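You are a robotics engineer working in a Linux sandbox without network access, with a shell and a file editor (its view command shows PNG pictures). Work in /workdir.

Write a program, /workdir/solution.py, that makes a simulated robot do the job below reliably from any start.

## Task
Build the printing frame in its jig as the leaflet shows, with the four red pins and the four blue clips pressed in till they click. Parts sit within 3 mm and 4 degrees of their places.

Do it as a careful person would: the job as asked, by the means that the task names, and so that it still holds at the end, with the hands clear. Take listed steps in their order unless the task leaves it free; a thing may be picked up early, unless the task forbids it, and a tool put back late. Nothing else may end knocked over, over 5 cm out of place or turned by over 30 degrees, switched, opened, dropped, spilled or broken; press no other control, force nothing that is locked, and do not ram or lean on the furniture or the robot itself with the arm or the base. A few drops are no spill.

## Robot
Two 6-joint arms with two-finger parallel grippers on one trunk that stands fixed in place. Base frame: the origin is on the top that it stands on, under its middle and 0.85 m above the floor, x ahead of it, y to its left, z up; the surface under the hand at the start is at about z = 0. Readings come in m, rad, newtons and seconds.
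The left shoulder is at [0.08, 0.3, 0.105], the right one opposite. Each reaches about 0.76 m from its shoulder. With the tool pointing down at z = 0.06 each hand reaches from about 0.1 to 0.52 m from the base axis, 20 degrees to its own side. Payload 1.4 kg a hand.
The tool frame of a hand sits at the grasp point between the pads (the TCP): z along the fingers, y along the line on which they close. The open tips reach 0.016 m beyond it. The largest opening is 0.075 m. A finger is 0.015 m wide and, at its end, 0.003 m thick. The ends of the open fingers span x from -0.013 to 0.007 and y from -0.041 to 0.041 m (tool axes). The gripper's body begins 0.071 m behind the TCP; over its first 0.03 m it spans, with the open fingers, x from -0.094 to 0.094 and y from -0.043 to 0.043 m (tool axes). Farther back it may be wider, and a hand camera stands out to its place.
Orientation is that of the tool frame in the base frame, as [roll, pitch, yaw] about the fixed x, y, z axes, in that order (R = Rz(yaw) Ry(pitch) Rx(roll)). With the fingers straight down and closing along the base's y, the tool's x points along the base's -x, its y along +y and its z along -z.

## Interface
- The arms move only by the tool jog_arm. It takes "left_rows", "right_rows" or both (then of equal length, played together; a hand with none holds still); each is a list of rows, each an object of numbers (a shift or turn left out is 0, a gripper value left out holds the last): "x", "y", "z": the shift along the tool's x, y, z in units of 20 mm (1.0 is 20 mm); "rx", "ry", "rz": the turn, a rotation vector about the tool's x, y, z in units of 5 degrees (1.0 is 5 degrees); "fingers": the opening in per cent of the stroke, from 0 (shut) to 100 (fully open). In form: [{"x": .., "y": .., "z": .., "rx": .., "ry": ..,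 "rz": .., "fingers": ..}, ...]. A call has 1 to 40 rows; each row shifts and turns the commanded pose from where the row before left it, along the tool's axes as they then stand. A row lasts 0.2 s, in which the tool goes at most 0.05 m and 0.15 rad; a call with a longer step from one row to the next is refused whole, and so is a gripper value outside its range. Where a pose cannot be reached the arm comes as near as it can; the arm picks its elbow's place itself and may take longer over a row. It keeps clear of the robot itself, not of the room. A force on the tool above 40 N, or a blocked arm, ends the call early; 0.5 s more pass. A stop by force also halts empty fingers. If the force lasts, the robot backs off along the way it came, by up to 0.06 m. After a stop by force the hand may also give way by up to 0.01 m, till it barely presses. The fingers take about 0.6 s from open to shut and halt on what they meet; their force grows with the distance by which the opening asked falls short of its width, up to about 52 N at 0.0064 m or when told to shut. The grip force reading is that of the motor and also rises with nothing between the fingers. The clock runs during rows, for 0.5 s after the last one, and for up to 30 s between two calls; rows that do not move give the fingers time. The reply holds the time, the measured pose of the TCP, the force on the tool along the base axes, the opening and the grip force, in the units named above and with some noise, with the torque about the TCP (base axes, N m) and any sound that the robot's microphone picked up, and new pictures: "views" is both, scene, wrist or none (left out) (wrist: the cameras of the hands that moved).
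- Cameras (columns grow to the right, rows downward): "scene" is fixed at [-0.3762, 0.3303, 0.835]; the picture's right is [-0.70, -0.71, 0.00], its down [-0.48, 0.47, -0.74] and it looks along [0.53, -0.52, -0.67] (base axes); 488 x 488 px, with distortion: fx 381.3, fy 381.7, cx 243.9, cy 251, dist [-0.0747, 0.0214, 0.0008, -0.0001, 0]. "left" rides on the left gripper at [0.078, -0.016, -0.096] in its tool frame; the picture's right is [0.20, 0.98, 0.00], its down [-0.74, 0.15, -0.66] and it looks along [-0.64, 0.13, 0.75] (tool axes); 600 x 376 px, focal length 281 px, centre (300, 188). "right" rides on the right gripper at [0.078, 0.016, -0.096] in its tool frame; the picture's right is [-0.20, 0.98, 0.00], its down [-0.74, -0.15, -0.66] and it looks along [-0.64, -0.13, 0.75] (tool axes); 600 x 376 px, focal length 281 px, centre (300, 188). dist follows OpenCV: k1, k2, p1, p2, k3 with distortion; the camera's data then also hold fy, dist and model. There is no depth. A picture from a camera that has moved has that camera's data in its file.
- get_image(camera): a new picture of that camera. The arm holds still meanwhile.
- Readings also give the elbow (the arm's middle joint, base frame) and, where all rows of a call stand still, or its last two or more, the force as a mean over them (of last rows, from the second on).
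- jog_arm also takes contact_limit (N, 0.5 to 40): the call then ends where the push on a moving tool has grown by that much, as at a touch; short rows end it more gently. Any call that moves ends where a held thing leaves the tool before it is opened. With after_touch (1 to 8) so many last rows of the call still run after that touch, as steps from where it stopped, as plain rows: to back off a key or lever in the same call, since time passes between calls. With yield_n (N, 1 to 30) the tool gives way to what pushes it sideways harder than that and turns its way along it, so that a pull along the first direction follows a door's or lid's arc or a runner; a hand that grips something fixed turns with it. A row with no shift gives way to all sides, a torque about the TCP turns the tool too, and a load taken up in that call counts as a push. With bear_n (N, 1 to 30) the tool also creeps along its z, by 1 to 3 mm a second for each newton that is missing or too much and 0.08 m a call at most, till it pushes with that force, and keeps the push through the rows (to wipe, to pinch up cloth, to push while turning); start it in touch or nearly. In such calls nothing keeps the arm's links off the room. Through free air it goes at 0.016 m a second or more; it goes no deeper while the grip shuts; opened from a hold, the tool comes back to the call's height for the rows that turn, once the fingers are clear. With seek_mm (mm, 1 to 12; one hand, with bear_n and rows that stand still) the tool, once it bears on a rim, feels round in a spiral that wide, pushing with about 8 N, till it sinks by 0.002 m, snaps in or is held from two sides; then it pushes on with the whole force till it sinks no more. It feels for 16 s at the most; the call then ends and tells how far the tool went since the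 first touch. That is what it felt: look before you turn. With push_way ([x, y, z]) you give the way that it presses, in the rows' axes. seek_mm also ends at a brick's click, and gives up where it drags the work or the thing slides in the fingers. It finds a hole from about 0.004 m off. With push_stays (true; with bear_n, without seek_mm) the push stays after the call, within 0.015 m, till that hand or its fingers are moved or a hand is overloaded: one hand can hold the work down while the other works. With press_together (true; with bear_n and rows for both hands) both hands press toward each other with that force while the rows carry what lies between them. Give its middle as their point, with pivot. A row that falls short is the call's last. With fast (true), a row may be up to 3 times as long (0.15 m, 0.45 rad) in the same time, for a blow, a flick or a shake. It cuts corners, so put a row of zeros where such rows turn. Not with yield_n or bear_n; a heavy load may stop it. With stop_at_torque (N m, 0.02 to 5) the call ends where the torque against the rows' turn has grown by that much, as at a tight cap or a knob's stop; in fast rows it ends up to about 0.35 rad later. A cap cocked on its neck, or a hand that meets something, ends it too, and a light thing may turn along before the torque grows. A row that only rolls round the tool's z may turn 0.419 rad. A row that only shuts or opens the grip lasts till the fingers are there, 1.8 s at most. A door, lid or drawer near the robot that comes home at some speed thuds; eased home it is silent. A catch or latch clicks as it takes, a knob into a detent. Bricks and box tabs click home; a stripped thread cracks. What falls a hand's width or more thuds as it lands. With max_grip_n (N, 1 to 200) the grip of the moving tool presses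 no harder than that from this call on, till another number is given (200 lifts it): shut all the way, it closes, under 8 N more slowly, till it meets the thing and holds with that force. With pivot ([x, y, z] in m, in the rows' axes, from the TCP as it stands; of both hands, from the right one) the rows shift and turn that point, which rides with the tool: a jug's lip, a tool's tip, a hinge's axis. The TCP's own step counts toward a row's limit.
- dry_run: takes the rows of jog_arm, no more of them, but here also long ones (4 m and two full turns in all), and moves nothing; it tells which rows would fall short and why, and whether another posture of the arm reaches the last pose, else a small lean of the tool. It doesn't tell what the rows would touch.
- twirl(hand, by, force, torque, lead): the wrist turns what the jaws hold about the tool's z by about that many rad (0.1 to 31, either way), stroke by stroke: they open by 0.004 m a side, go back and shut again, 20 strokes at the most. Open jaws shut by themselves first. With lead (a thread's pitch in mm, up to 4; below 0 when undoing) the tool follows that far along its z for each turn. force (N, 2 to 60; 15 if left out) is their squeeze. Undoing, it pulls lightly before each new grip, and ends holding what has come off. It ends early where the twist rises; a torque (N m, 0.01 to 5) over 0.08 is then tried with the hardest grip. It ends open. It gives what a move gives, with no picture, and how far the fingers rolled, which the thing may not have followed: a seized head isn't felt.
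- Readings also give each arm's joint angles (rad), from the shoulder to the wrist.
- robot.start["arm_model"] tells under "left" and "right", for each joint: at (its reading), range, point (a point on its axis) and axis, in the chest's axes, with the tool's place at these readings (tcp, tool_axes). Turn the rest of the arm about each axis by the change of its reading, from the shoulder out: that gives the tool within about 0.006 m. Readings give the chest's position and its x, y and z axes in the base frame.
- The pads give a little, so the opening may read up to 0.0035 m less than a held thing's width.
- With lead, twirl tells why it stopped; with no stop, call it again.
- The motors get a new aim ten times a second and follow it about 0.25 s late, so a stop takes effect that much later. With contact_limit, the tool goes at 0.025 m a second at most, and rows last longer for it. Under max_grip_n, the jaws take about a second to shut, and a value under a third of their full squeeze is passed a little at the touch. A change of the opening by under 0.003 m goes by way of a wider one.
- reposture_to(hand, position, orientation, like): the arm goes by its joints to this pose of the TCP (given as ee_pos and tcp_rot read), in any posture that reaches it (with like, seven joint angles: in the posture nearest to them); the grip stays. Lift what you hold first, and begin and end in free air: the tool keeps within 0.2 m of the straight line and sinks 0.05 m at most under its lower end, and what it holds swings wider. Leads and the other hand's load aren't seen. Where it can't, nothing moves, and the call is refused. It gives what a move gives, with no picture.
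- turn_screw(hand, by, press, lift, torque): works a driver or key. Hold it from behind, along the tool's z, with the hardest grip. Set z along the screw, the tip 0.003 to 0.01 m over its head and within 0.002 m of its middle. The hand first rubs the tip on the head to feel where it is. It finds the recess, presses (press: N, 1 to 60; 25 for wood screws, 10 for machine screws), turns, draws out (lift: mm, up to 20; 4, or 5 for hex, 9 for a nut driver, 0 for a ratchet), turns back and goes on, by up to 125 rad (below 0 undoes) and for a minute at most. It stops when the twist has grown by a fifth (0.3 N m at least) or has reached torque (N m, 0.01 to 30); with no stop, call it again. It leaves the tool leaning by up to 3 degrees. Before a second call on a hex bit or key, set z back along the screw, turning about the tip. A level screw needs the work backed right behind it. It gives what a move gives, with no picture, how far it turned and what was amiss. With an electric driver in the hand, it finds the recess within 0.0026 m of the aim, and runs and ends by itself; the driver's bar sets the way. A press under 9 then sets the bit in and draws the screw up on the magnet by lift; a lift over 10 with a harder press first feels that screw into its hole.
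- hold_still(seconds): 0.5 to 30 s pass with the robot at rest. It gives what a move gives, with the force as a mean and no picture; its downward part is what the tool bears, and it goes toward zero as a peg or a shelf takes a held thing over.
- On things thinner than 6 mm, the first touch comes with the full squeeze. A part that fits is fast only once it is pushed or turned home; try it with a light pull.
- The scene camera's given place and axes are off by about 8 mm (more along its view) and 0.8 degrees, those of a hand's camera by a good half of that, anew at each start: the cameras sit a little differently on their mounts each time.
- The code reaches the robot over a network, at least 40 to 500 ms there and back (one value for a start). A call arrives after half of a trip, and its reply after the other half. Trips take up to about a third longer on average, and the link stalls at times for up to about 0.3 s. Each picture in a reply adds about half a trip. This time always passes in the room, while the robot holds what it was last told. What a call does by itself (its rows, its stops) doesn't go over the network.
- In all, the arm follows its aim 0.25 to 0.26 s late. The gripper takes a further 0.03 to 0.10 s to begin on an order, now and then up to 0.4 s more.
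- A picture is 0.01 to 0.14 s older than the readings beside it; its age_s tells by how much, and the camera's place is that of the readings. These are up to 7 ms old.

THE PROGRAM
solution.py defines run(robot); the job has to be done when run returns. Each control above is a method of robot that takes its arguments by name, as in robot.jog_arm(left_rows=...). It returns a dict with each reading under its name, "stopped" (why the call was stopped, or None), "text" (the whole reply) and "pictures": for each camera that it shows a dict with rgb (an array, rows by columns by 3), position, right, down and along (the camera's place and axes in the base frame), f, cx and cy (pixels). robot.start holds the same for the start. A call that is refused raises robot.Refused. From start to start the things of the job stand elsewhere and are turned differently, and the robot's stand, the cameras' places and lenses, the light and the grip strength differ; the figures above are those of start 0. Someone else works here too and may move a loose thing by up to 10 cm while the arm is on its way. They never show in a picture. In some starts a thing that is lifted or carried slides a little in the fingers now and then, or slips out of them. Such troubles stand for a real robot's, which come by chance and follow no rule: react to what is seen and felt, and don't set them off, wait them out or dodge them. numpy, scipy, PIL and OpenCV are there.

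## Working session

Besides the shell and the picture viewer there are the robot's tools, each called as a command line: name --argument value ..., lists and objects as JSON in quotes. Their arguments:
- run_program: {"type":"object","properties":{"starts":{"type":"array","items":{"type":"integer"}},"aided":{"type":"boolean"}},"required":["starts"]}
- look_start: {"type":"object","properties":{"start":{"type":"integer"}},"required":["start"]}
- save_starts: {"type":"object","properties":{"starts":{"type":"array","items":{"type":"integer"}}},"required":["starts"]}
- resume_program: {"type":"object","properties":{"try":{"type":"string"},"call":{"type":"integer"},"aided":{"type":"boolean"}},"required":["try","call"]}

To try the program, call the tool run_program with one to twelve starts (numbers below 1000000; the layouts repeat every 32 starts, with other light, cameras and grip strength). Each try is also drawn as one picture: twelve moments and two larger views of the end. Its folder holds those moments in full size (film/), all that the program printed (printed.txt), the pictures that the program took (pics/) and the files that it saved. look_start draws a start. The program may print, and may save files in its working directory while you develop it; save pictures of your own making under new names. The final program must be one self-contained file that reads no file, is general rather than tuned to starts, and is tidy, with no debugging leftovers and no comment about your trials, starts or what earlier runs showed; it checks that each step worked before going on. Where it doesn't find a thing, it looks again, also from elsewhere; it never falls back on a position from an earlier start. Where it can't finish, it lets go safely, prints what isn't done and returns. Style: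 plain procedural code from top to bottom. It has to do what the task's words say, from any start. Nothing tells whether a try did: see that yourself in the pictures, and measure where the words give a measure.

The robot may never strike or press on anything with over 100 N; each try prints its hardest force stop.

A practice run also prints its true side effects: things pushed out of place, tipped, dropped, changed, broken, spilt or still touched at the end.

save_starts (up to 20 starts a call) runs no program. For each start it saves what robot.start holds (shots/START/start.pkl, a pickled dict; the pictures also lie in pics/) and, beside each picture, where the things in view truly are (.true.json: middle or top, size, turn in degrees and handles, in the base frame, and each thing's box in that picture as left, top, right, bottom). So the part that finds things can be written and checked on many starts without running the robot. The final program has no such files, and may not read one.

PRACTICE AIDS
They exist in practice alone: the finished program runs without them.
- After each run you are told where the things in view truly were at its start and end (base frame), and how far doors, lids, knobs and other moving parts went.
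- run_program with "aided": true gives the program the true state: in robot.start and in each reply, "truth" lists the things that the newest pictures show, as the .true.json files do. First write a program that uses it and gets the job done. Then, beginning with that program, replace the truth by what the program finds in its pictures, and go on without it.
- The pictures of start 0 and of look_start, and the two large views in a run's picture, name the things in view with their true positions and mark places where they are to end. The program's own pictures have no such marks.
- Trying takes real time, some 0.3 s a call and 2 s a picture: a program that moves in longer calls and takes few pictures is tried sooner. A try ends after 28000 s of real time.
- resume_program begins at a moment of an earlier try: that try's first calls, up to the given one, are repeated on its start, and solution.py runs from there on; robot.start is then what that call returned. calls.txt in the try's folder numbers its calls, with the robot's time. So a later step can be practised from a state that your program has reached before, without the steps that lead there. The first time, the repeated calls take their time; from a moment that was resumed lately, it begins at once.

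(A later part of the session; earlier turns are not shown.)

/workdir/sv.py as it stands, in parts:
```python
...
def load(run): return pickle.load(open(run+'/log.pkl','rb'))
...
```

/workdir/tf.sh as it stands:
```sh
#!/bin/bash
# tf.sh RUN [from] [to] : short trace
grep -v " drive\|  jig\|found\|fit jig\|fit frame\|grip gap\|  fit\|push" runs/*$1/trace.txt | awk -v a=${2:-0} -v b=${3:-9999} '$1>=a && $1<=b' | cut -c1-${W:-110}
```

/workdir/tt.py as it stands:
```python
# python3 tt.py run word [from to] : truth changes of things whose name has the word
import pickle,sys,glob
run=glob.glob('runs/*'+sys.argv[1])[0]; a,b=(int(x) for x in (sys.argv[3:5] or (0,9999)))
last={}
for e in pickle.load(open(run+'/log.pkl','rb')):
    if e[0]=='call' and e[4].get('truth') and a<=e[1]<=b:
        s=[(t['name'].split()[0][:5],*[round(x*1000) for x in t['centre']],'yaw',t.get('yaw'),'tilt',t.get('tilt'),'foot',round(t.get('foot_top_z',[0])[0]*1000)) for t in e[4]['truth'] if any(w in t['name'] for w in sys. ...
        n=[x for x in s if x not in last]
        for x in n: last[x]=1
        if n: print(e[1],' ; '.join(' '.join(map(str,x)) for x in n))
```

```bash
cd /workdir && for r in runs/028_*; do echo == $r; grep -h "MESH\|STUCK\|STOPPED\|SHORT" $r/trace.txt | cut -c1-130; done
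```

```text
== runs/028_start113
203 687s STUCK the pin is no longer where it was
274 865s MESH held [([260, -298, 47], 1, [36, 58])]
277 871s MESH free [([260, -298, 46], 1, [36, 55])]
291 912s MESH held [([263, -301, 47], 1, [37, 57])]
294 918s MESH free [([263, -301, 46], 1, [36, 55])]
307 957s MESH held [([263, -302, 46], 1, [36, 56])]
310 964s MESH free [([263, -302, 46], 1, [36, 55])]
322 1001s MESH held [([263, -302, 47], 1, [36, 57])]
325 1007s MESH free [([261, -302, 44], 0, [36, 51])]
337 1045s MESH held [([263, -302, 46], 1, [36, 56])]
340 1052s MESH free [([262, -302, 44], 0, [36, 51])]
357 1097s MESH held [([260, -299, 46], 1, [36, 57])]
360 1103s MESH free [([260, -299, 46], 1, [36, 55])]
372 1141s MESH held [([263, -302, 47], 2, [36, 58])]
375 1148s MESH free [([261, -302, 44], 0, [36, 51])]
389 1188s MESH held [([262, -302, 47], 1, [36, 57])]
392 1194s MESH free [([261, -302, 44], 0, [36, 51])]
406 1235s MESH held [([260, -300, 46], 2, [36, 56])]
409 1241s MESH free [([260, -298, 44], 0, [36, 51])]
== runs/028_start114
275 869s MESH held [([313, -252, 47], 2, [36, 58])]
278 876s MESH free [([312, -252, 44], 0, [36, 51])]
291 915s MESH held [([310, -250, 47], 1, [37, 56])]
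294 922s MESH free [([310, -249, 46], 1, [36, 55])]
309 966s MESH held [([313, -252, 47], 2, [36, 58])]
312 973s MESH free [([312, -252, 46], 1, [36, 55])]
326 1014s MESH held [([313, -252, 47], 1, [36, 58])]
329 1021s MESH free [([312, -252, 44], 0, [36, 51])]
344 1066s MESH held [([313, -253, 47], 2, [36, 58])]
347 1073s MESH free [([312, -253, 44], 0, [36, 51])]
367 1137s MESH held [([310, -250, 47], 1, [37, 57])]
370 1143s MESH free [([311, -251, 46], 1, [36, 55])]
390 1217s MESH held [([310, -249, 48], 1, [38, 58])]
393 1224s MESH free [([311, -249, 46], 1, [36, 55])]
415 1300s MESH held [([310, -248, 48], 1, [38, 58])]
418 1307s MESH free [([311, -248, 46], 1, [36, 55])]
440 1383s MESH held [([310, -248, 49], 1, [38, 60])]
443 1389s MESH free [([311, -248, 46], 1, [36, 55])]
473 1485s MESH held [([310, -252, 49], 2, [37, 60])]
476 1491s MESH free [([311, -249, 46], 1, [36, 55])]
493 1557s STOPPED stopped in row 9 (left hand): the held thing left the tool; the commanded pose is now the measured one
494 1558s STUCK the left arm was stopped: stopped in row 9 (left hand): the held thing left the tool; the commanded pose is now th
514 1625s MESH held [([311, -248, 46], 1, [36, 56])]
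517 1631s MESH free [([312, -248, 44], 0, [36, 51])]
== runs/028_start116
206 702s STUCK the fingers missed the pin
235 761s STUCK the pin is no longer where it was
244 807s STUCK no way to grasp the pin was found
244 807s STUCK no way to grasp the pin was found
244 807s STUCK no way to grasp the pin was found
254 879s STUCK no way to grasp the pin was found
254 879s STUCK no way to grasp the pin was found
254 879s STUCK no way to grasp the pin was found
263 948s STUCK no way to grasp the pin was found
263 948s STUCK no way to grasp the pin was found
263 948s STUCK no way to grasp the pin was found
272 1021s STUCK no way to grasp the pin was found
272 1021s STUCK no way to grasp the pin was found
272 1021s STUCK no way to grasp the pin was found
281 1095s STUCK no way to grasp the pin was found
== runs/028_start119
197 758s MESH held [([314, -250, 48], 2, [37, 59])]
200 765s MESH free [([313, -251, 46], 1, [36, 55])]
261 904s MESH held [([314, -253, 47], 0, [40, 55])]
264 912s MESH free [([311, -255, 46], 1, [36, 55])]
277 958s MESH held [([314, -252, 47], 2, [36, 59])]
280 965s MESH free [([313, -251, 46], 1, [36, 55])]
297 1017s MESH held [([313, -252, 47], 1, [38, 57])]
300 1025s MESH free [([312, -252, 44], 0, [36, 51])]
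313 1071s MESH held [([313, -252, 47], 2, [37, 58])]
316 1079s MESH free [([313, -252, 44], 0, [36, 51])]
328 1124s MESH held [([311, -249, 47], 1, [37, 56])]
331 1132s MESH free [([311, -249, 46], 1, [36, 55])]
350 1198s MESH held [([310, -248, 48], 2, [37, 59])]
353 1205s MESH free [([311, -248, 46], 1, [36, 55])]
377 1289s MESH held [([310, -248, 49], 2, [38, 60])]
380 1297s MESH free [([311, -248, 46], 1, [36, 55])]
402 1377s MESH held [([310, -248, 49], 2, [38, 60])]
405 1384s MESH free [([311, -248, 44], 0, [36, 51])]
429 1468s MESH held [([310, -248, 49], 1, [38, 59])]
432 1476s MESH free [([311, -248, 44], 0, [36, 51])]
456 1559s MESH held [([310, -248, 48], 2, [37, 59])]
459 1566s MESH free [([311, -248, 44], 0, [36, 51])]
470 1618s STUCK something is in the way of the right hand
544 1803s STUCK the fingers missed the clip
== runs/028_start69
295 865s MESH held [([313, -148, 45], 1, [36, 55])]
298 872s MESH free [([313, -148, 44], 0, [36, 51])]
314 920s MESH held [([314, -150, 47], 1, [37, 57])]
317 927s MESH free [([313, -151, 46], 1, [36, 55])]
336 974s MESH held [([311, -149, 47], 1, [38, 57])]
339 980s MESH free [([311, -148, 46], 1, [36, 55])]
352 1021s MESH held [([311, -148, 47], 1, [37, 56])]
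355 1027s MESH free [([311, -148, 46], 1, [36, 55])]
373 1074s MESH held [([312, -148, 47], 1, [38, 57])]
376 1080s MESH free [([313, -148, 44], 0, [36, 51])]
393 1125s MESH held [([314, -148, 47], 1, [37, 57])]
396 1131s MESH free [([314, -148, 46], 2, [36, 55])]
418 1190s MESH held [([310, -148, 47], 1, [38, 55])]
421 1197s MESH free [([311, -148, 46], 1, [36, 55])]
442 1263s MESH held [([310, -147, 47], 1, [38, 56])]
445 1269s MESH free [([311, -147, 44], 0, [36, 51])]
467 1337s MESH held [([310, -148, 47], 0, [39, 55])]
470 1343s MESH free [([312, -147, 44], 0, [36, 51])]
492 1412s MESH held [([310, -148, 47], 1, [38, 55])]
495 1419s MESH free [([311, -147, 44], 0, [36, 51])]
== runs/028_start83
263 846s MESH held [([264, -202, 47], 1, [36, 58])]
266 853s MESH free [([263, -202, 46], 1, [36, 55])]
278 891s MESH held [([264, -202, 47], 1, [37, 58])]
281 898s MESH free [([263, -202, 46], 1, [36, 55])]
293 937s MESH held [([264, -202, 47], 1, [36, 57])]
296 944s MESH free [([262, -202, 44], 0, [36, 51])]
312 988s MESH held [([264, -202, 47], 1, [36, 57])]
315 995s MESH free [([263, -202, 44], 0, [36, 51])]
326 1033s MESH held [([260, -199, 47], 1, [36, 57])]
329 1039s MESH free [([261, -199, 46], 1, [36, 55])]
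348 1102s MESH held [([260, -199, 47], 1, [37, 57])]
351 1109s MESH free [([261, -199, 46], 1, [36, 55])]
374 1187s MESH held [([260, -198, 47], 1, [37, 57])]
377 1193s MESH free [([261, -198, 46], 1, [36, 55])]
397 1268s MESH held [([260, -198, 47], 1, [38, 57])]
400 1274s MESH free [([261, -199, 46], 1, [36, 55])]
421 1350s MESH held [([261, -198, 47], 1, [36, 57])]
424 1356s MESH free [([261, -198, 44], 0, [36, 51])]
446 1434s MESH held [([260, -198, 48], 1, [37, 58])]
449 1440s MESH free [([261, -198, 46], 1, [36, 55])]
470 1516s MESH held [([260, -198, 48], 1, [37, 58])]
473 1522s MESH free [([261, -198, 44], 0, [36, 51])]
492 1596s MESH held [([260, -198, 47], 1, [37, 57])]
495 1603s MESH free [([261, -198, 46], 1, [36, 55])]
519 1683s MESH held [([260, -197, 47], 1, [37, 58])]
522 1689s MESH free [([261, -198, 46], 1, [36, 55])]
545 1767s MESH held [([260, -199, 47], 1, [37, 58])]
548 1774s MESH free [([262, -199, 44], 0, [36, 51])]
== runs/028_start98
266 833s MESH held [([311, -148, 47], 0, [39, 55])]
269 839s MESH free [([311, -148, 46], 1, [36, 55])]
283 886s MESH held [([313, -150, 47], 2, [36, 58])]
286 893s MESH free [([313, -150, 46], 1, [36, 55])]
298 929s MESH held [([313, -152, 48], 1, [38, 58])]
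301 936s MESH free [([313, -152, 46], 1, [36, 55])]
316 976s MESH held [([313, -152, 48], 1, [38, 58])]
319 983s MESH free [([313, -152, 46], 1, [36, 55])]
332 1020s MESH held [([313, -152, 47], 1, [37, 58])]
335 1027s MESH free [([313, -152, 46], 1, [36, 55])]
347 1064s MESH held [([314, -152, 47], 1, [37, 57])]
350 1071s MESH free [([313, -152, 44], 0, [36, 51])]
363 1108s MESH held [([314, -152, 47], 1, [37, 57])]
366 1115s MESH free [([312, -152, 44], 0, [36, 51])]
381 1156s MESH held [([311, -151, 47], 1, [37, 58])]
384 1163s MESH free [([311, -150, 46], 1, [36, 55])]
404 1220s MESH held [([311, -148, 47], 0, [38, 56])]
407 1226s MESH free [([312, -148, 46], 1, [36, 55])]
429 1297s MESH held [([311, -148, 47], 0, [38, 55])]
432 1304s MESH free [([311, -148, 46], 1, [36, 55])]
456 1376s MESH held [([311, -148, 47], 1, [38, 56])]
459 1382s MESH free [([311, -148, 46], 1, [36, 55])]
480 1450s MESH held [([311, -147, 47], 1, [38, 56])]
483 1456s MESH free [([311, -147, 46], 1, [36, 55])]
503 1523s MESH held [([311, -148, 47], 0, [38, 55])]
506 1529s MESH free [([312, -148, 44], 0, [36, 51])]
525 1594s MESH held [([311, -148, 47], 1, [38, 55])]
528 1601s MESH free [([311, -147, 46], 1, [36, 55])]
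559 1683s MESH held [([311, -147, 47], 0, [39, 55])]
562 1689s MESH free [([312, -147, 44], 0, [36, 51])]
583 1758s MESH held [([310, -147, 47], 0, [39, 56])]
586 1765s MESH free [([311, -147, 46], 1, [36, 55])]
604 1824s STUCK the mesh has slipped out of the fingers
605 1825s STOPPED stopped in row 1 (left hand): the held thing left the tool; the commanded pose is now the measured one
606 1826s STUCK the left arm was stopped: stopped in row 1 (left hand): the held thing left the tool; the commanded pose is now th
626 1888s MESH held [([308, -151, 46], 2, [36, 57])]
629 1895s MESH free [([308, -151, 46], 2, [36, 55])]
646 1939s MESH held [([314, -150, 48], 3, [36, 61])]
649 1945s MESH free [([312, -152, 44], 0, [36, 51])]
== runs/028_start99
146 628s STUCK something is in the way of the left hand
316 1066s SHORT ched as far as the arm can: row 5 (row 5: the arm would meet the robot's body; short by 0.007 m and 0.035 rad)
317 1067s STUCK the right arm was stopped: it could not follow
330 1089s SHORT oached as far as the arm can: row 6 (row 6: the arm would meet the robot's body; short by 0.003 m and 0.0 rad)
331 1090s STUCK the right arm was stopped: it could not follow
340 1107s SHORT ched as far as the arm can: row 9 (row 9: the arm would meet the robot's body; short by 0.006 m and 0.035 rad)
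341 1108s STUCK the right arm was stopped: it could not follow
342 1109s SHORT ched as far as the arm can: row 2 (row 2: the arm would meet the robot's body; short by 0.012 m and 0.052 rad)
343 1110s STUCK the right arm was stopped: it could not follow
368 1183s MESH held [([311, -149, 45], 1, [36, 53])]
371 1191s MESH free [([312, -149, 44], 0, [36, 51])]
387 1244s MESH held [([314, -152, 48], 1, [37, 58])]
390 1252s MESH free [([314, -152, 46], 1, [36, 55])]
403 1293s MESH held [([311, -150, 47], 1, [37, 56])]
406 1300s MESH free [([311, -150, 46], 1, [36, 55])]
418 1344s MESH held [([311, -150, 47], 2, [37, 58])]
421 1351s MESH free [([311, -149, 46], 1, [36, 55])]
434 1394s MESH held [([311, -149, 47], 1, [38, 57])]
437 1401s MESH free [([311, -149, 46], 1, [36, 55])]
451 1447s MESH held [([310, -148, 47], 1, [37, 58])]
454 1454s MESH free [([311, -148, 46], 1, [36, 55])]
467 1496s MESH held [([310, -148, 48], 1, [37, 58])]
470 1503s MESH free [([311, -148, 46], 1, [36, 55])]
482 1544s MESH held [([310, -148, 47], 1, [37, 58])]
485 1552s MESH free [([311, -148, 46], 1, [36, 55])]
501 1600s MESH held [([310, -148, 47], 1, [37, 58])]
504 1608s MESH free [([311, -148, 46], 1, [36, 55])]
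521 1657s MESH held [([310, -148, 47], 1, [37, 57])]
524 1664s MESH free [([311, -148, 46], 1, [36, 55])]
541 1713s MESH held [([310, -148, 47], 2, [36, 58])]
544 1721s MESH free [([310, -148, 46], 1, [36, 55])]
561 1769s MESH held [([310, -148, 47], 1, [37, 57])]
564 1776s MESH free [([310, -148, 46], 1, [36, 55])]
576 1816s MESH held [([310, -148, 47], 1, [37, 57])]
579 1823s MESH free [([310, -148, 46], 1, [36, 55])]
590 1862s MESH held [([310, -148, 48], 1, [38, 57])]
593 1869s MESH free [([310, -148, 46], 1, [36, 55])]
606 1911s MESH held [([310, -148, 47], 1, [37, 57])]
609 1918s MESH free [([310, -148, 46], 1, [36, 55])]
623 1961s MESH held [([310, -148, 48], 1, [38, 57])]
626 1968s MESH free [([310, -148, 46], 1, [36, 55])]
639 2010s MESH held [([310, -148, 47], 1, [36, 57])]
642 2018s MESH free [([310, -148, 46], 1, [36, 55])]
655 2060s MESH held [([310, -148, 48], 1, [38, 58])]
658 2067s MESH free [([310, -148, 46], 1, [36, 55])]
658 2067s STUCK the mesh does not stay in its place
```

```bash
cd /workdir && for r in runs/028_start98 runs/028_start99; do echo == $r; grep -h "MESH free\|sits mesh" $r/trace.txt | cut -c1-130 | awk '{$1="";$2=""; print}' | paste -sd' ' | sed 's/ sits mesh//g; s/MESH free/\n/g' | cut -c1-200; done
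```

```text
== runs/028_start98
  True 1.7 0.5 3.2 | -0.6 0.4 0.1   
 [([311, -148, 46], 1, [36, 55])]   False 1.1 0.9 2.5 | 0.7 0.8 0.0   True -1.6 -1.7 2.7 | 0.4 -1.1 0.5   
 [([313, -150, 46], 1, [36, 55])]   False -0.8 -0.9 2.4 | -1.2 -0.3 -0.1   True -1.9 -2.4 3.0 | 0.5 -0.9 0.5   
 [([313, -152, 46], 1, [36, 55])]   False -1.3 -0.6 2.0 | -0.8 -0.7 -0.2   True -1.8 -2.6 2.8 | 0.2 -0.7 0.4   
 [([313, -152, 46], 1, [36, 55])]   False -1.1 -0.8 2.2 | -0.8 -0.6 -0.1   True -2.0 -2.4 2.2 | 0.1 -1.1 0.4   
 [([313, -152, 46], 1, [36, 55])]   False -1.2 -0.8 2.1 | -0.9 -0.5 -0.1   True -2.1 -2.5 2.1 | 0.1 -1.0 0.4   
 [([313, -152, 44], 0, [36, 51])]   True -1.4 -0.1 -0.1 | -0.0 0.0 -0.0   True -2.3 -3.4 1.2 | -0.2 -1.0 0.2   
 [([312, -152, 44], 0, [36, 51])]   True -1.4 0.1 -0.1 | 0.1 0.1 0.0   True -0.2 0.9 3.9 | -1.0 1.0 -0.0   
 [([311, -150, 46], 1, [36, 55])]   False 0.8 0.9 2.0 | 0.7 1.0 -0.1   True 1.8 0.1 2.6 | -1.0 0.5 -0.1   
 [([312, -148, 46], 1, [36, 55])]   False 1.7 0.5 2.2 | 1.3 0.4 -0.2   True 1.8 0.1 2.3 | -1.0 0.5 -0.1   
 [([311, -148, 46], 1, [36, 55])]   False 1.7 0.9 2.2 | 0.7 1.0 -0.1   True 1.7 0.1 2.9 | -0.9 0.5 -0.2   
 [([311, -148, 46], 1, [36, 55])]   False 1.6 0.5 2.0 | 0.5 0.9 -0.0   True 1.8 0.1 2.7 | -0.8 0.6 -0.1   
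 [([311, -147, 46], 1, [36, 55])]   False 1.7 0.7 2.2 | 0.7 1.0 -0.2   True 1.9 -0.2 1.9 | -1.2 0.5 -0.1   
 [([312, -148, 44], 0, [36, 51])]   True 1.6 -0.2 -0.1 | 0.0 0.1 -0.0   True 1.7 -0.0 2.1 | -0.9 0.7 -0.2   
 [([311, -147, 46], 1, [36, 55])]   False 1.6 0.7 2.3 | 0.7 1.0 -0.1   True 1.7 0.6 2.7 | -0.9 0.6 -0.2   
 [([312, -147, 44], 0, [36, 51])]   True 1.4 -0.1 0.0 | 0.1 0.1 -0.0   True 1.9 0.1 2.0 | -1.4 0.5 -0.1   
 [([311, -147, 46], 1, [36, 55])]   False 1.6 0.7 2.3 | 0.8 0.8 -0.1   False 4.5 -0.2 1.9 | -0.2 -1.2 0.1   True -1.9 3.0 1.9 | 1.2 -0.5 0.3   
 [([308, -151, 46], 2, [36, 55])]   False -1.2 4.5 2.2 | 1.3 0.2 0.0   True 0.5 2.6 4.7 | 0.7 -0.9 0.5   
 [([312, -152, 44], 0, [36, 51])]   True -1.1 -0.0 -0.4 | 0.1 0.2 -0.2
== runs/028_start99
  True 0.9 0.3 1.0 | -0.7 0.6 -0.1   
 [([312, -149, 44], 0, [36, 51])]   True 0.6 -0.2 -0.3 | 0.3 -0.1 0.3   True -1.4 -1.4 3.5 | 0.5 -0.9 0.3   
 [([314, -152, 46], 1, [36, 55])]   False -1.2 -1.4 2.0 | -0.6 -0.6 -0.2   True 0.8 1.0 3.7 | -0.1 0.6 -0.1   
 [([311, -150, 46], 1, [36, 55])]   False 1.4 0.7 1.8 | 0.6 0.9 -0.0   True 0.8 1.0 4.4 | -1.0 0.8 -0.0   
 [([311, -149, 46], 1, [36, 55])]   False 1.4 0.5 1.8 | 0.3 1.1 -0.0   True 1.0 1.1 4.5 | -0.4 0.5 -0.0   
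 [([311, -149, 46], 1, [36, 55])]   False 1.5 0.8 1.7 | 0.5 1.1 -0.1   True 1.0 1.1 4.3 | -0.9 0.6 -0.1   
 [([311, -148, 46], 1, [36, 55])]   False 1.4 0.9 1.9 | 1.0 0.7 -0.1   True 0.9 1.1 4.5 | -0.9 0.6 -0.1   
 [([311, -148, 46], 1, [36, 55])]   False 1.4 0.8 1.7 | 0.6 1.0 -0.1   True 1.0 1.0 4.3 | -0.7 0.6 -0.0   
 [([311, -148, 46], 1, [36, 55])]   False 1.5 0.9 1.8 | 0.8 0.9 -0.1   True 0.9 1.1 4.1 | -0.8 0.7 -0.1   
 [([311, -148, 46], 1, [36, 55])]   False 1.5 0.9 1.8 | 1.0 0.7 -0.1   True 1.0 1.0 3.8 | -0.8 0.7 -0.0   
 [([311, -148, 46], 1, [36, 55])]   False 1.6 1.0 1.8 | 0.7 1.0 -0.2   True 0.7 1.1 3.7 | -0.9 1.0 -0.1   
 [([310, -148, 46], 1, [36, 55])]   False 1.6 1.1 1.8 | 0.5 1.1 -0.2   True 1.0 1.0 3.6 | -0.7 0.7 -0.0   
 [([310, -148, 46], 1, [36, 55])]   False 1.6 1.0 1.8 | 0.5 1.1 -0.2   True 1.0 1.1 3.6 | -0.7 0.7 -0.0   
 [([310, -148, 46], 1, [36, 55])]   False 1.7 1.1 1.9 | 0.5 1.2 -0.2   True 1.1 1.1 4.2 | -0.6 0.5 -0.1   
 [([310, -148, 46], 1, [36, 55])]   False 1.7 1.1 1.9 | 0.5 1.1 -0.2   True 1.0 1.1 3.6 | -0.6 0.7 -0.0   
 [([310, -148, 46], 1, [36, 55])]   False 1.7 1.1 1.9 | 0.5 1.1 -0.2   True 1.0 1.1 4.0 | -0.7 0.5 -0.0   
 [([310, -148, 46], 1, [36, 55])]   False 1.7 1.1 1.9 | 0.6 1.1 -0.2   True 1.1 1.1 3.3 | -0.6 1.0 -0.1   
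 [([310, -148, 46], 1, [36, 55])]   False 1.6 1.2 1.9 | 1.0 0.7 -0.2   True 1.1 1.1 4.8 | -0.5 0.5 -0.1   
 [([310, -148, 46], 1, [36, 55])]
```

```bash
cd /workdir && ./tf.sh 028_start116 195 246 | grep -v "  at" | cut -c1-150 | head -90; python3 tt.py 028_start116 pin 190 246 | tail -20
```

```text
196 678s SOUND snap
198 682s CHECKPOINT pin
198 682s plan pin 497 -37 18 tilt 31 right cost 2.7 skew 0 tooltilt 27 open 34 18
199 690s plan pin 501 -34 9 tilt 42 right cost 5.1 skew 0 tooltilt 36 open 26 18
200 694s plan pin 503 -33 6 tilt 44 right cost 6.5 skew 0 tooltilt 38 open 26 18
206 702s STUCK the fingers missed the pin
208 706s plan pin 134 -101 16 tilt 5 right cost 1.1 skew 0 tooltilt 5 open 34 18
209 711s plan pin 135 -102 17 tilt 0 right cost 0.7 skew 0 tooltilt 0 open 34 18
217 723s goal 354 -183 26 seat
229 745s sits pin True 0.3 0.8 -2.7 | -0.6 -0.0 0.6
231 748s SOUND snap
234 753s CHECKPOINT pin
234 753s plan pin 503 -33 6 tilt 44 right cost 8.3 skew 0 tooltilt 37 open 26 18
235 761s STUCK the pin is no longer where it was
201 red 485 -37 11 yaw 90.0 tilt 97 foot -2
202 red 489 -32 8 yaw 90.0 tilt 80 foot -7
203 red 489 -31 8 yaw 90.0 tilt 79 foot -7
205 red 489 -31 8 yaw 91.0 tilt 78 foot -8
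206 red 487 0 9 yaw -85.0 tilt 91 foot -4
207 red 488 -4 9 yaw -86.0 tilt 91 foot -4
216 red 127 -105 17 yaw 66.0 tilt 0 foot 0
217 red 128 -104 50 yaw 66.0 tilt 0 foot 34
218 red 345 -189 75 yaw 26.0 tilt 2 foot 59
219 red 344 -187 62 yaw 26.0 tilt 2 foot 45
220 red 346 -187 62 yaw 27.0 tilt 1 foot 45
222 red 347 -186 62 yaw 27.0 tilt 1 foot 45
223 red 347 -185 62 yaw 27.0 tilt 0 foot 45
224 red 346 -185 61 yaw 26.0 tilt 1 foot 45
225 red 346 -185 61 yaw 26.0 tilt 0 foot 45
226 red 347 -186 46 yaw 27.0 tilt 0 foot 30 ; red 347 -416 36 yaw 111.0 tilt 0 foot 19
227 red 347 -186 41 yaw 27.0 tilt 1 foot 24
230 red 347 -186 40 yaw 27.0 tilt 1 foot 23
231 red 347 -186 35 yaw 27.0 tilt 1 foot 19
233 red 346 -185 35 yaw 27.0 tilt 1 foot 19 ; red 176 -414 35 yaw 157.0 tilt 0 foot 18
```

```bash
cd /workdir && grep -n "found\|  fit pin pic 199\|  fit pin pic 200\|  fit pin pic 235" runs/028_start116/trace.txt | cut -c1-140; sed -n '/^235 /,$p' runs/028_start116/trace.txt | grep -v drive | cut -c1-150| head -30; cat pv.py | head -20; python3 pv.py 028_start116 199,200,205,235,243,244
```

```text
65:61 354s found jig 270 -297 12 yaw 90 tilt 0
66:61 354s found long bar 204 -611 24 yaw 88 tilt 0
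67:61 354s found long bar 153 -609 24 yaw -92 tilt 0
68:61 354s found pin rack 243 -2 19 yaw 90 tilt 0
69:61 354s found short bar 359 -511 19 yaw 178 tilt 0
70:61 354s found short bar 357 -575 19 yaw -2 tilt 0
71:61 354s found pin 134 -101 16 yaw 32 tilt 5
72:61 354s found pin 193 -8 13 yaw 0 tilt 0
73:61 354s found pin 195 -47 16 yaw 0 tilt 0
74:61 354s found pin 497 -37 18 yaw -43 tilt 31
75:61 354s found mesh 354 -28 15 yaw 93 tilt 0
76:61 354s found clip 458 -638 12 yaw 91 tilt 0
77:61 354s found clip 309 -641 13 yaw 172 tilt 0
78:61 354s found clip 547 -599 3 yaw 46 tilt 0
79:61 354s found clip 75 -604 5 yaw 124 tilt 0
357:199 690s   fit pin pic 199 q0.71/36 -2.8 1.8 -8.5 | 9.5 11.8 0.1
360:200 694s   fit pin pic 200 q0.74/37 3.4 0.0 -3.9 | 1.3 -5.9 0.7
416:235 761s   fit pin pic 235 q0.30/19 -7.6 -6.9 -2.5 | -9.8 -1.4 -0.5
422:244 807s STUCK no way to grasp the pin was found
423:244 807s STUCK no way to grasp the pin was found
424:244 807s STUCK no way to grasp the pin was found
429:254 879s STUCK no way to grasp the pin was found
430:254 879s STUCK no way to grasp the pin was found
431:254 879s STUCK no way to grasp the pin was found
436:263 948s STUCK no way to grasp the pin was found
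437:263 948s STUCK no way to grasp the pin was found
438:263 948s STUCK no way to grasp the pin was found
443:272 1021s STUCK no way to grasp the pin was found
444:272 1021s STUCK no way to grasp the pin was found
445:272 1021s STUCK no way to grasp the pin was found
450:281 1095s STUCK no way to grasp the pin was found
235 761s   fit pin pic 235 q0.30/19 -7.6 -6.9 -2.5 | -9.8 -1.4 -0.5
235 761s STUCK the pin is no longer where it was
244 807s STUCK no way to grasp the pin was found
244 807s STUCK no way to grasp the pin was found
244 807s STUCK no way to grasp the pin was found
254 879s STUCK no way to grasp the pin was found
254 879s STUCK no way to grasp the pin was found
254 879s STUCK no way to grasp the pin was found
263 948s STUCK no way to grasp the pin was found
263 948s STUCK no way to grasp the pin was found
263 948s STUCK no way to grasp the pin was found
272 1021s STUCK no way to grasp the pin was found
272 1021s STUCK no way to grasp the pin was found
272 1021s STUCK no way to grasp the pin was found
281 1095s STUCK no way to grasp the pin was found
# pv.py RUN call,call,... : raw wrist pictures by call number -> v/a.png
import sys,pickle,glob,cv2,numpy as np
run=glob.glob('runs/*'+sys.argv[1])[0]; calls=[int(x) for x in sys.argv[2].split(',')]
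fs=sorted(glob.glob(run+'/pics/*.png'),key=lambda f:int(f.split('/')[-1].split('_')[0]))
L=[e[1] for e in pickle.load(open(run+'/log.pkl','rb')) if e[0]=='call' and e[3].get('views')=='wrist']
fs=[f for f in fs if not f.split('/')[-1].startswith('000')]
print(len(fs),len(L))
ims=[]
for c in calls:
    im=cv2.imread(fs[L.index(c)]); cv2.putText(im,str(c),(5,25),0,.8,(0,255,0),2); ims.append(im)
if len(ims)%2: ims.append(ims[0]*0)
cv2.imwrite('v/a.png',np.vstack([np.hstack(ims[i:i+2]) for i in range(0,len(ims),2)]))
102 102Traceback (most recent call last):
  File "/workdir/pv.py", line 10, in <module>
    im=cv2.imread(fs[L.index(c)]); cv2.putText(im,str(c),(5,25),0,.8,(0,255,0),2); ims.append(im)
                     ~~~~~~~^^^
ValueError: 205 is not in list
```

View /workdir/v/a.png

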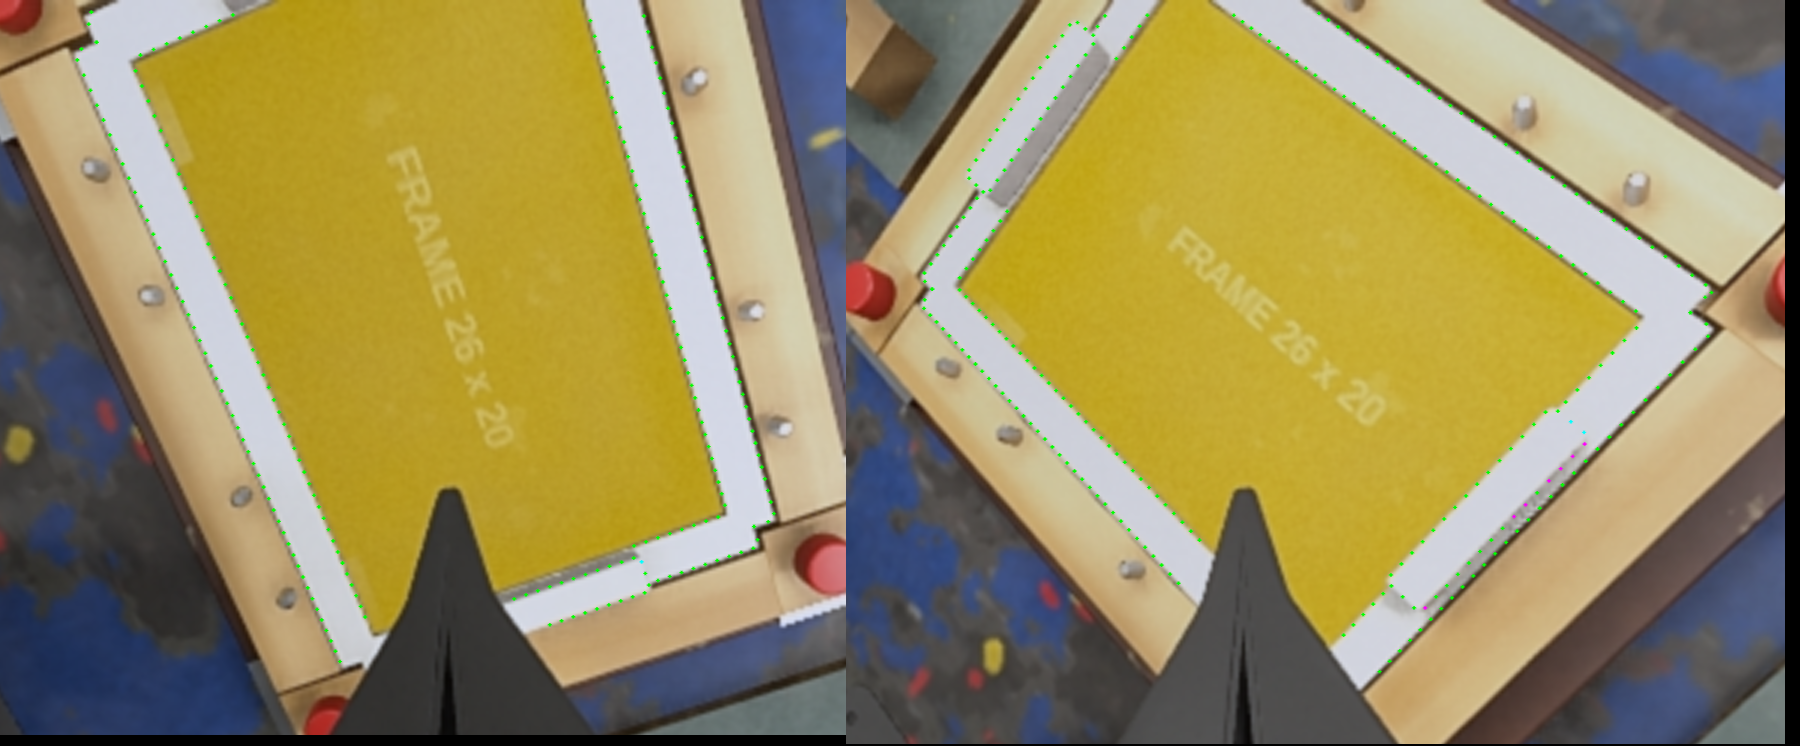

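```bash
cd /workdir && python3 - <<'EOF'
import pickle
L=[e[1] for e in pickle.load(open('runs/028_start116/log.pkl','rb')) if e[0]=='call' and e[3].get('views')=='wrist']
print([l for l in L if l>195])
EOF
python3 pv.py 028_start116 199,200,235,244; python3 sv.py -3 028_start116 199,200 >/dev/null 2>&1; cp v/a.png v/b.png; python3 pv.py 028_start116 199,200,235,244
```

```text
[199, 200, 208, 209, 217, 218, 219, 229, 234, 235, 237, 239, 244, 249, 254, 259, 263, 267, 272, 277, 281]
102 102
102 102
```

View /workdir/v/a.png

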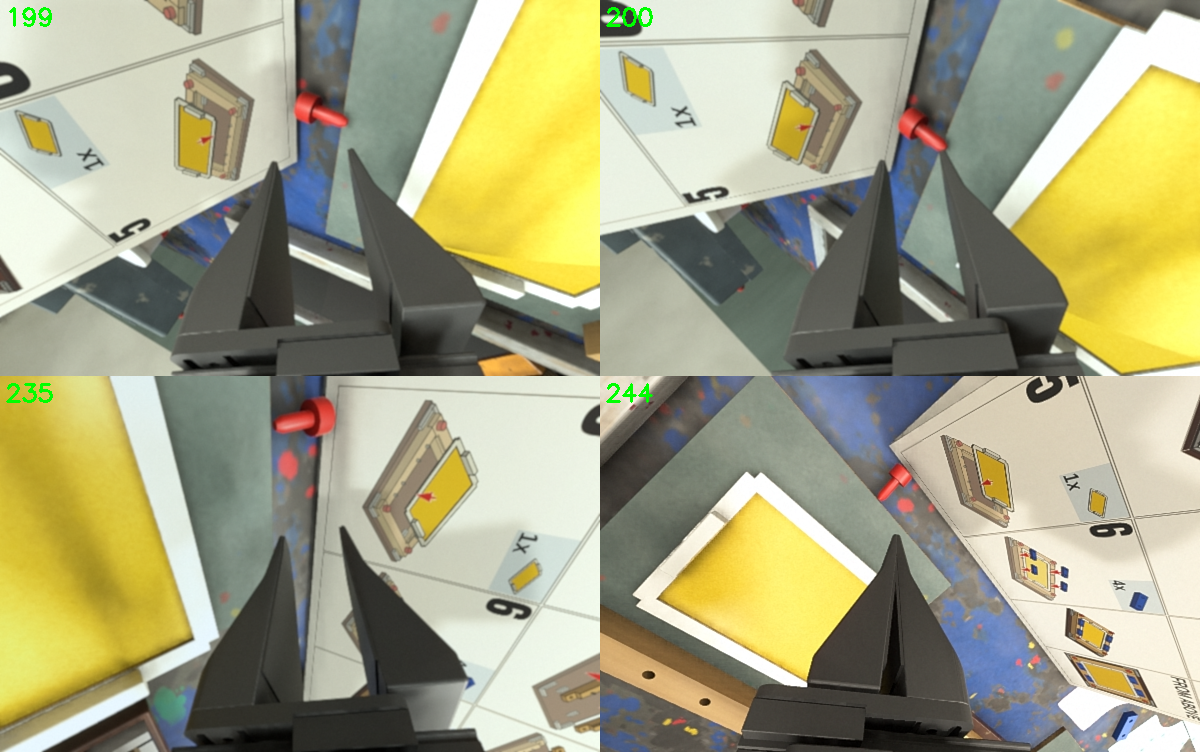

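View /workdir/v/b.png

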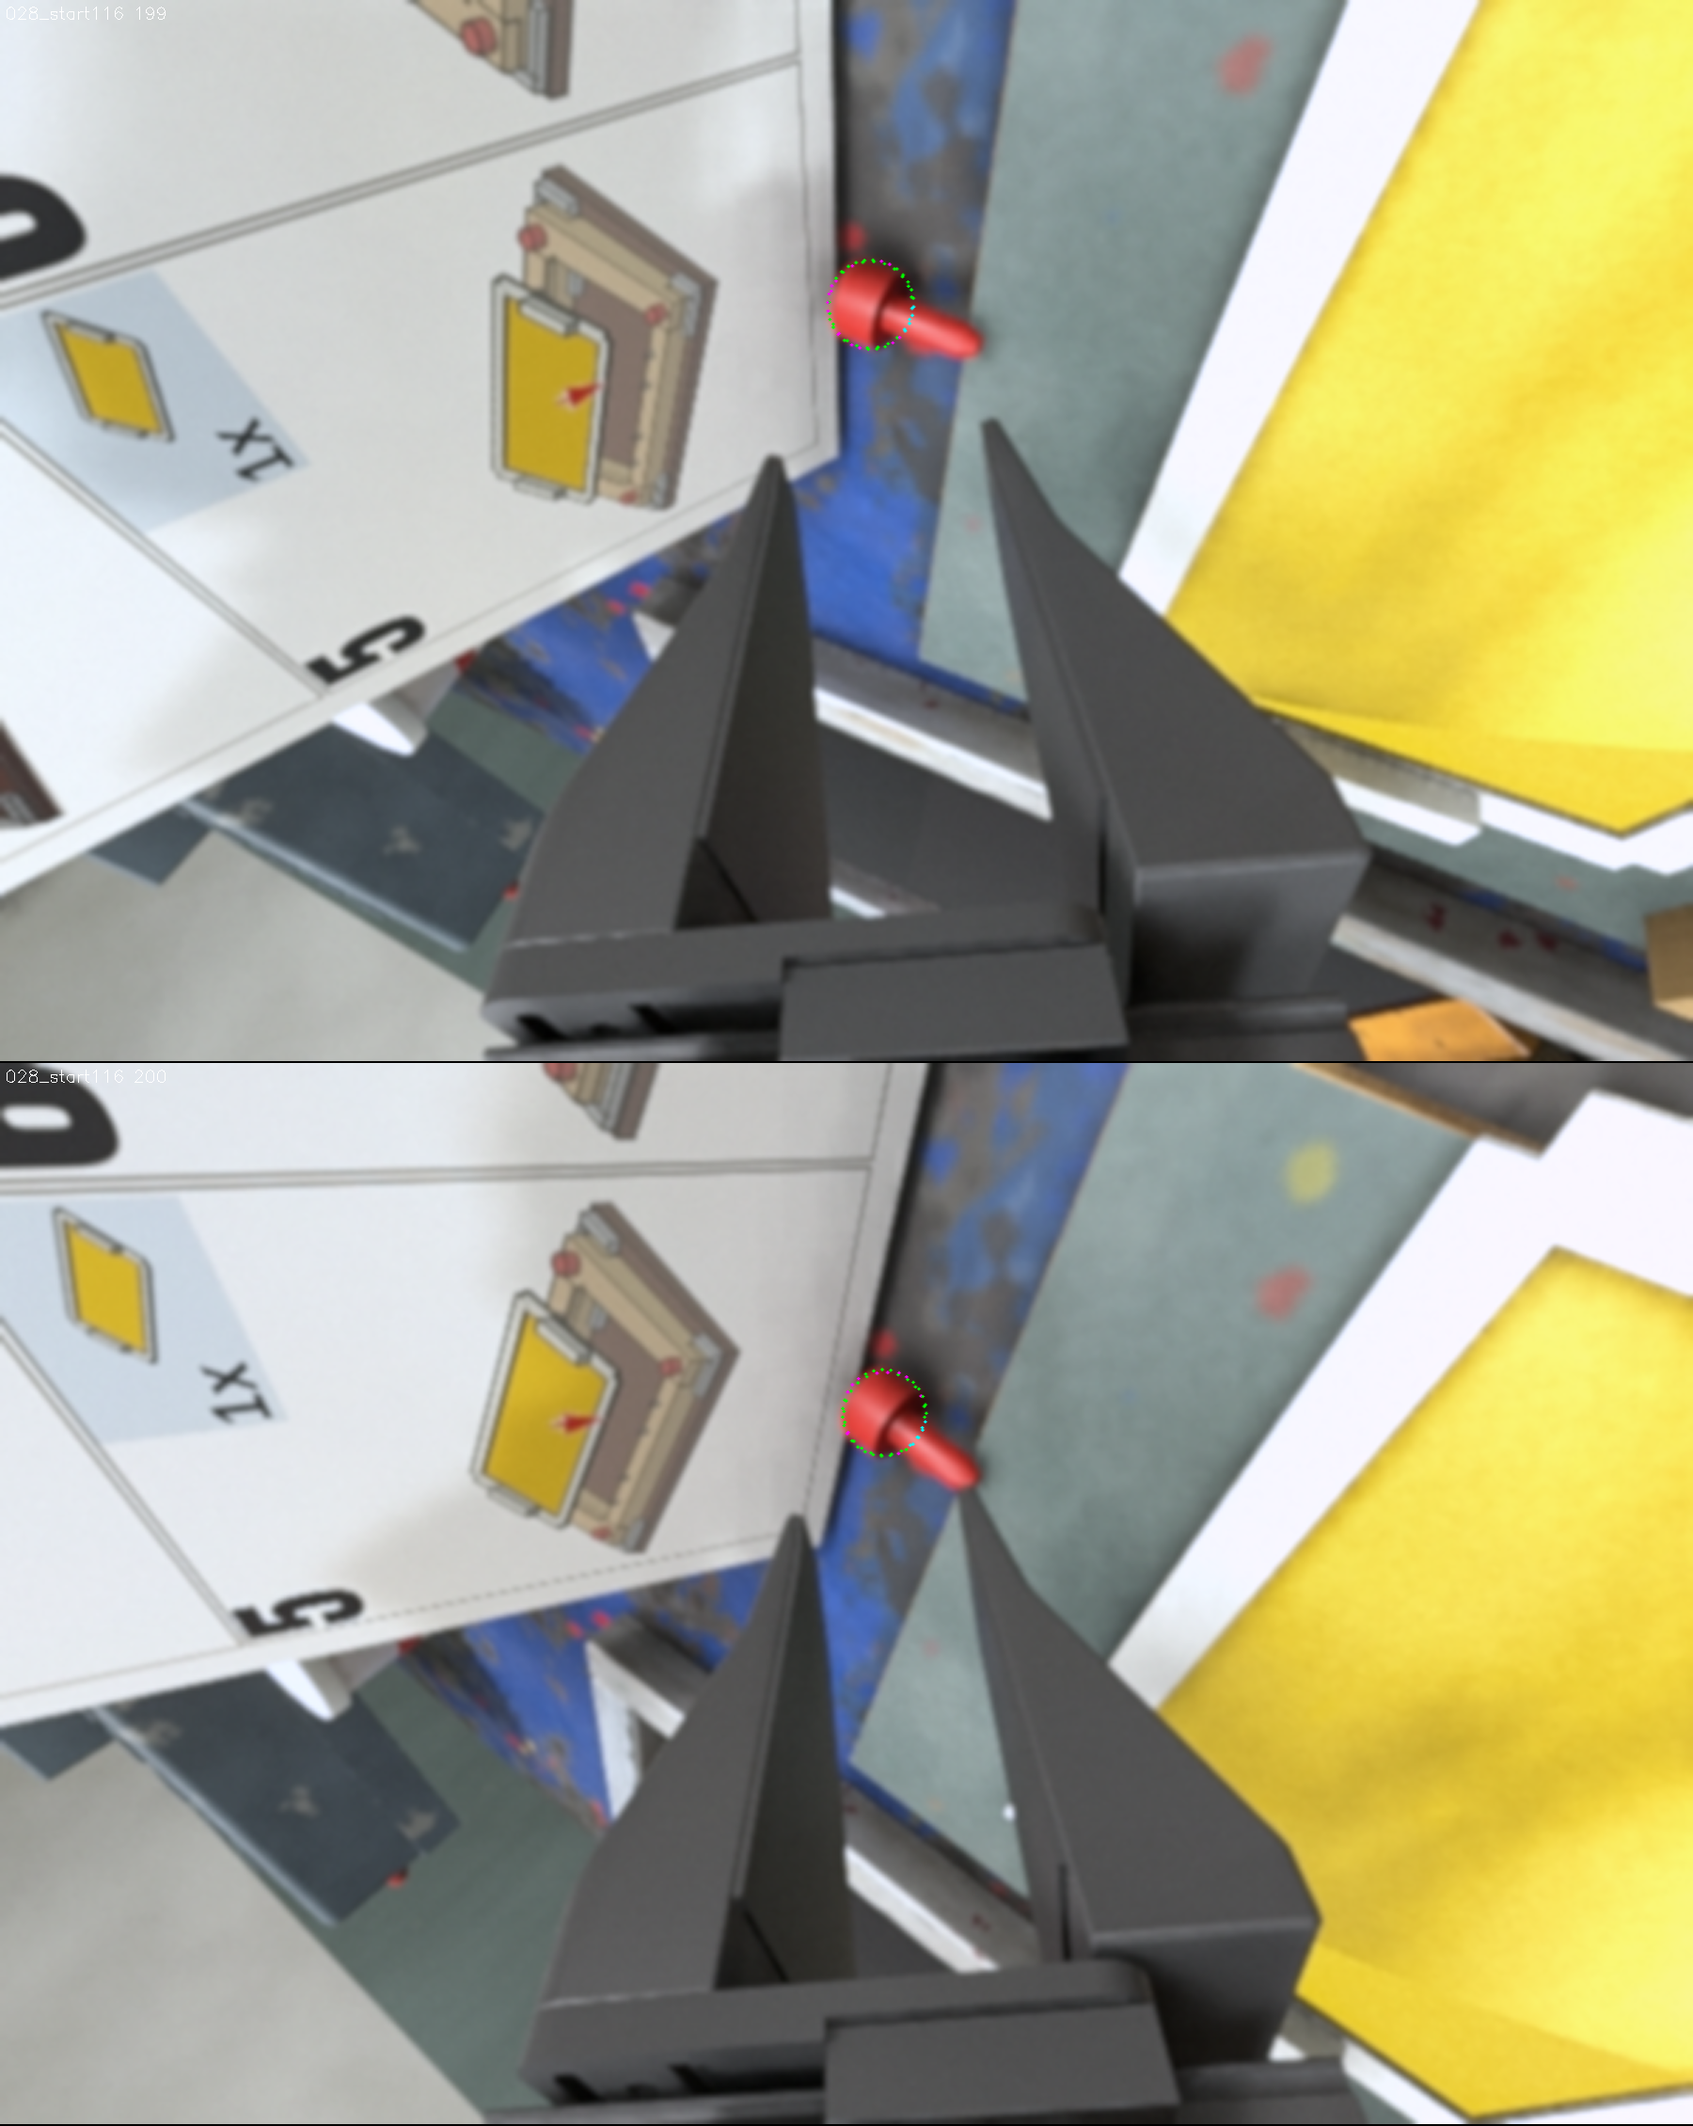

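```bash
cd /workdir && export OMP_NUM_THREADS=1 && cat sv.py; grep -h -A3 "plan pin" runs/028_*/trace.txt | grep "fit pin" | awk '{print $7}' | tr '\n' ' '; echo; grep -h "grip gap" runs/028_start69/trace.txt | awk '{print $5}' | sort -n | uniq -c | tr '\n' ';'; python3 - <<'EOF'
import json,glob
for i in range(32):
    T={}
    for f in glob.glob(f'shots/{i}/pics/*.true.json'):
        for t in json.load(open(f))['things']: T[t['name']]=t
    L=[t for n,t in T.items() if 'leaflet' in n]; S=[t for n,t in T.items() if n=='sample screen']
    if L and S: print(i,[round(a-b,3) for a,b in zip(L[0]['centre'],S[0]['centre'])],L[0].get('size'),L[0]['yaw'],L[0]['tilt'],end=' | ')
EOF
```

```text
# python3 sv.py run pic[,pic..] [scale] : overlays of the fits made in these pictures
from dbg import *
def load(run): return pickle.load(open(run+'/log.pkl','rb'))
def view_of(run,L,n,f=None):
    e=[e for e in L if e[0]=='view' and e[1]==n][0]; d=e[3]
    fs=sorted(glob.glob(run+'/pics/*.png'),key=lambda f:int(f.split('/')[-1].split('_')[0])); ns=[x[1] for x in L if x[0]=='call' and x[3].get('views')=='wrist']
    p=fs[ns.index(n)-len(ns)]
    v=SimpleNamespace(rgb=cv2.imread(p)[...,::-1].copy(),keyed={},slack=1.5,name=e[2],side=1 if e[2]=='left' else -1,n=n,**d)
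    v.hand=[walls_of(q) for q in finger_parts(v.gap)+[box_corners(HAND_BODY[0])]]
    developed(v)
    if f: v.tool,v.camera=f['tool'],f['camera']
    return v
def oth(f): return [new_part(k,p) for k,p in f['others']]
def overlay(run,L,n,s=2,which='pose'):
    v=view_of(run,L,n); im=cv2.resize(u8(v),None,fx=s,fy=s,interpolation=cv2.INTER_CUBIC)
    for e in L:
        if e[0]=='fit' and e[1]==n:
            f=e[3]; v.tool,v.camera=f['tool'],f['camera']; p,nn,k,_=edges_of_pieces(v,SHAPES[f['kind']],f[which],oth(f))
            if not len(p): continue
            px,_=project(v,placed(f[which],p)); m,t,_=find_edges(v,px,nn,k,2)
            for a,mm,tt in zip(px,m,t):
                c=(0,255,0) if tt>.5 and abs(mm)<.9 else (255,0,255) if tt>.5 else (255,255,0)
                cv2.circle(im,tuple(((a+.5)*s*16-8).astype(int)),18,c,-1,cv2.LINE_AA,4)
    cv2.putText(im,run[5:]+' '+str(n),(5,20),0,.6,(255,255,255)); return im
if __name__=='__main__':
    ims=[]; s=1.5; which='pose'; a=sys.argv[1:]
    if a[0][0]=='-': s=float(a[0][1:]); a=a[1:]
    if a[0]=='guess': which='guess'; a=a[1:]
    for run,ns in zip(a[::2],a[1::2]):
        run=glob.glob('runs/*'+run)[0]; L=load(run); ims+=[overlay(run,L,int(n),s,which) for n in ns.split(',')]
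    sheet(ims,W=int(min(len(ims),max(1,1800//int(600*s)))*600*s))
q0.92/45 q0.90/59 q0.19/14 q0.93/59 q0.90/49 q0.89/59 q0.86/59 q0.87/62 q0.81/48 q0.86/45 q0.93/58 q0.91/58 q0.71/36 q0.74/37 q0.89/55 q0.30/19 q0.94/60 q0.89/59 q0.94/60 q0.94/59 q0.91/43 q0.93/59 q0.97/55 q0.93/57 q0.94/59 q1.00/54 q0.95/64 q1.00/54 q0.87/60 q0.99/60 q0.81/43 q0.88/56 q1.00/29 q0.94/59 q0.91/58 q0.98/53 q0.74/61 q1.00/29 q0.73/38 
     43 11.2;      3 12.9;     13 16.2;      3 16.5;      9 20.7;      8 21.0;      4 21.3;     16 29.4;16 [0.234, -0.509, 0.12] [0.42, 0.193, 0.265] -92.0 0 | 
```

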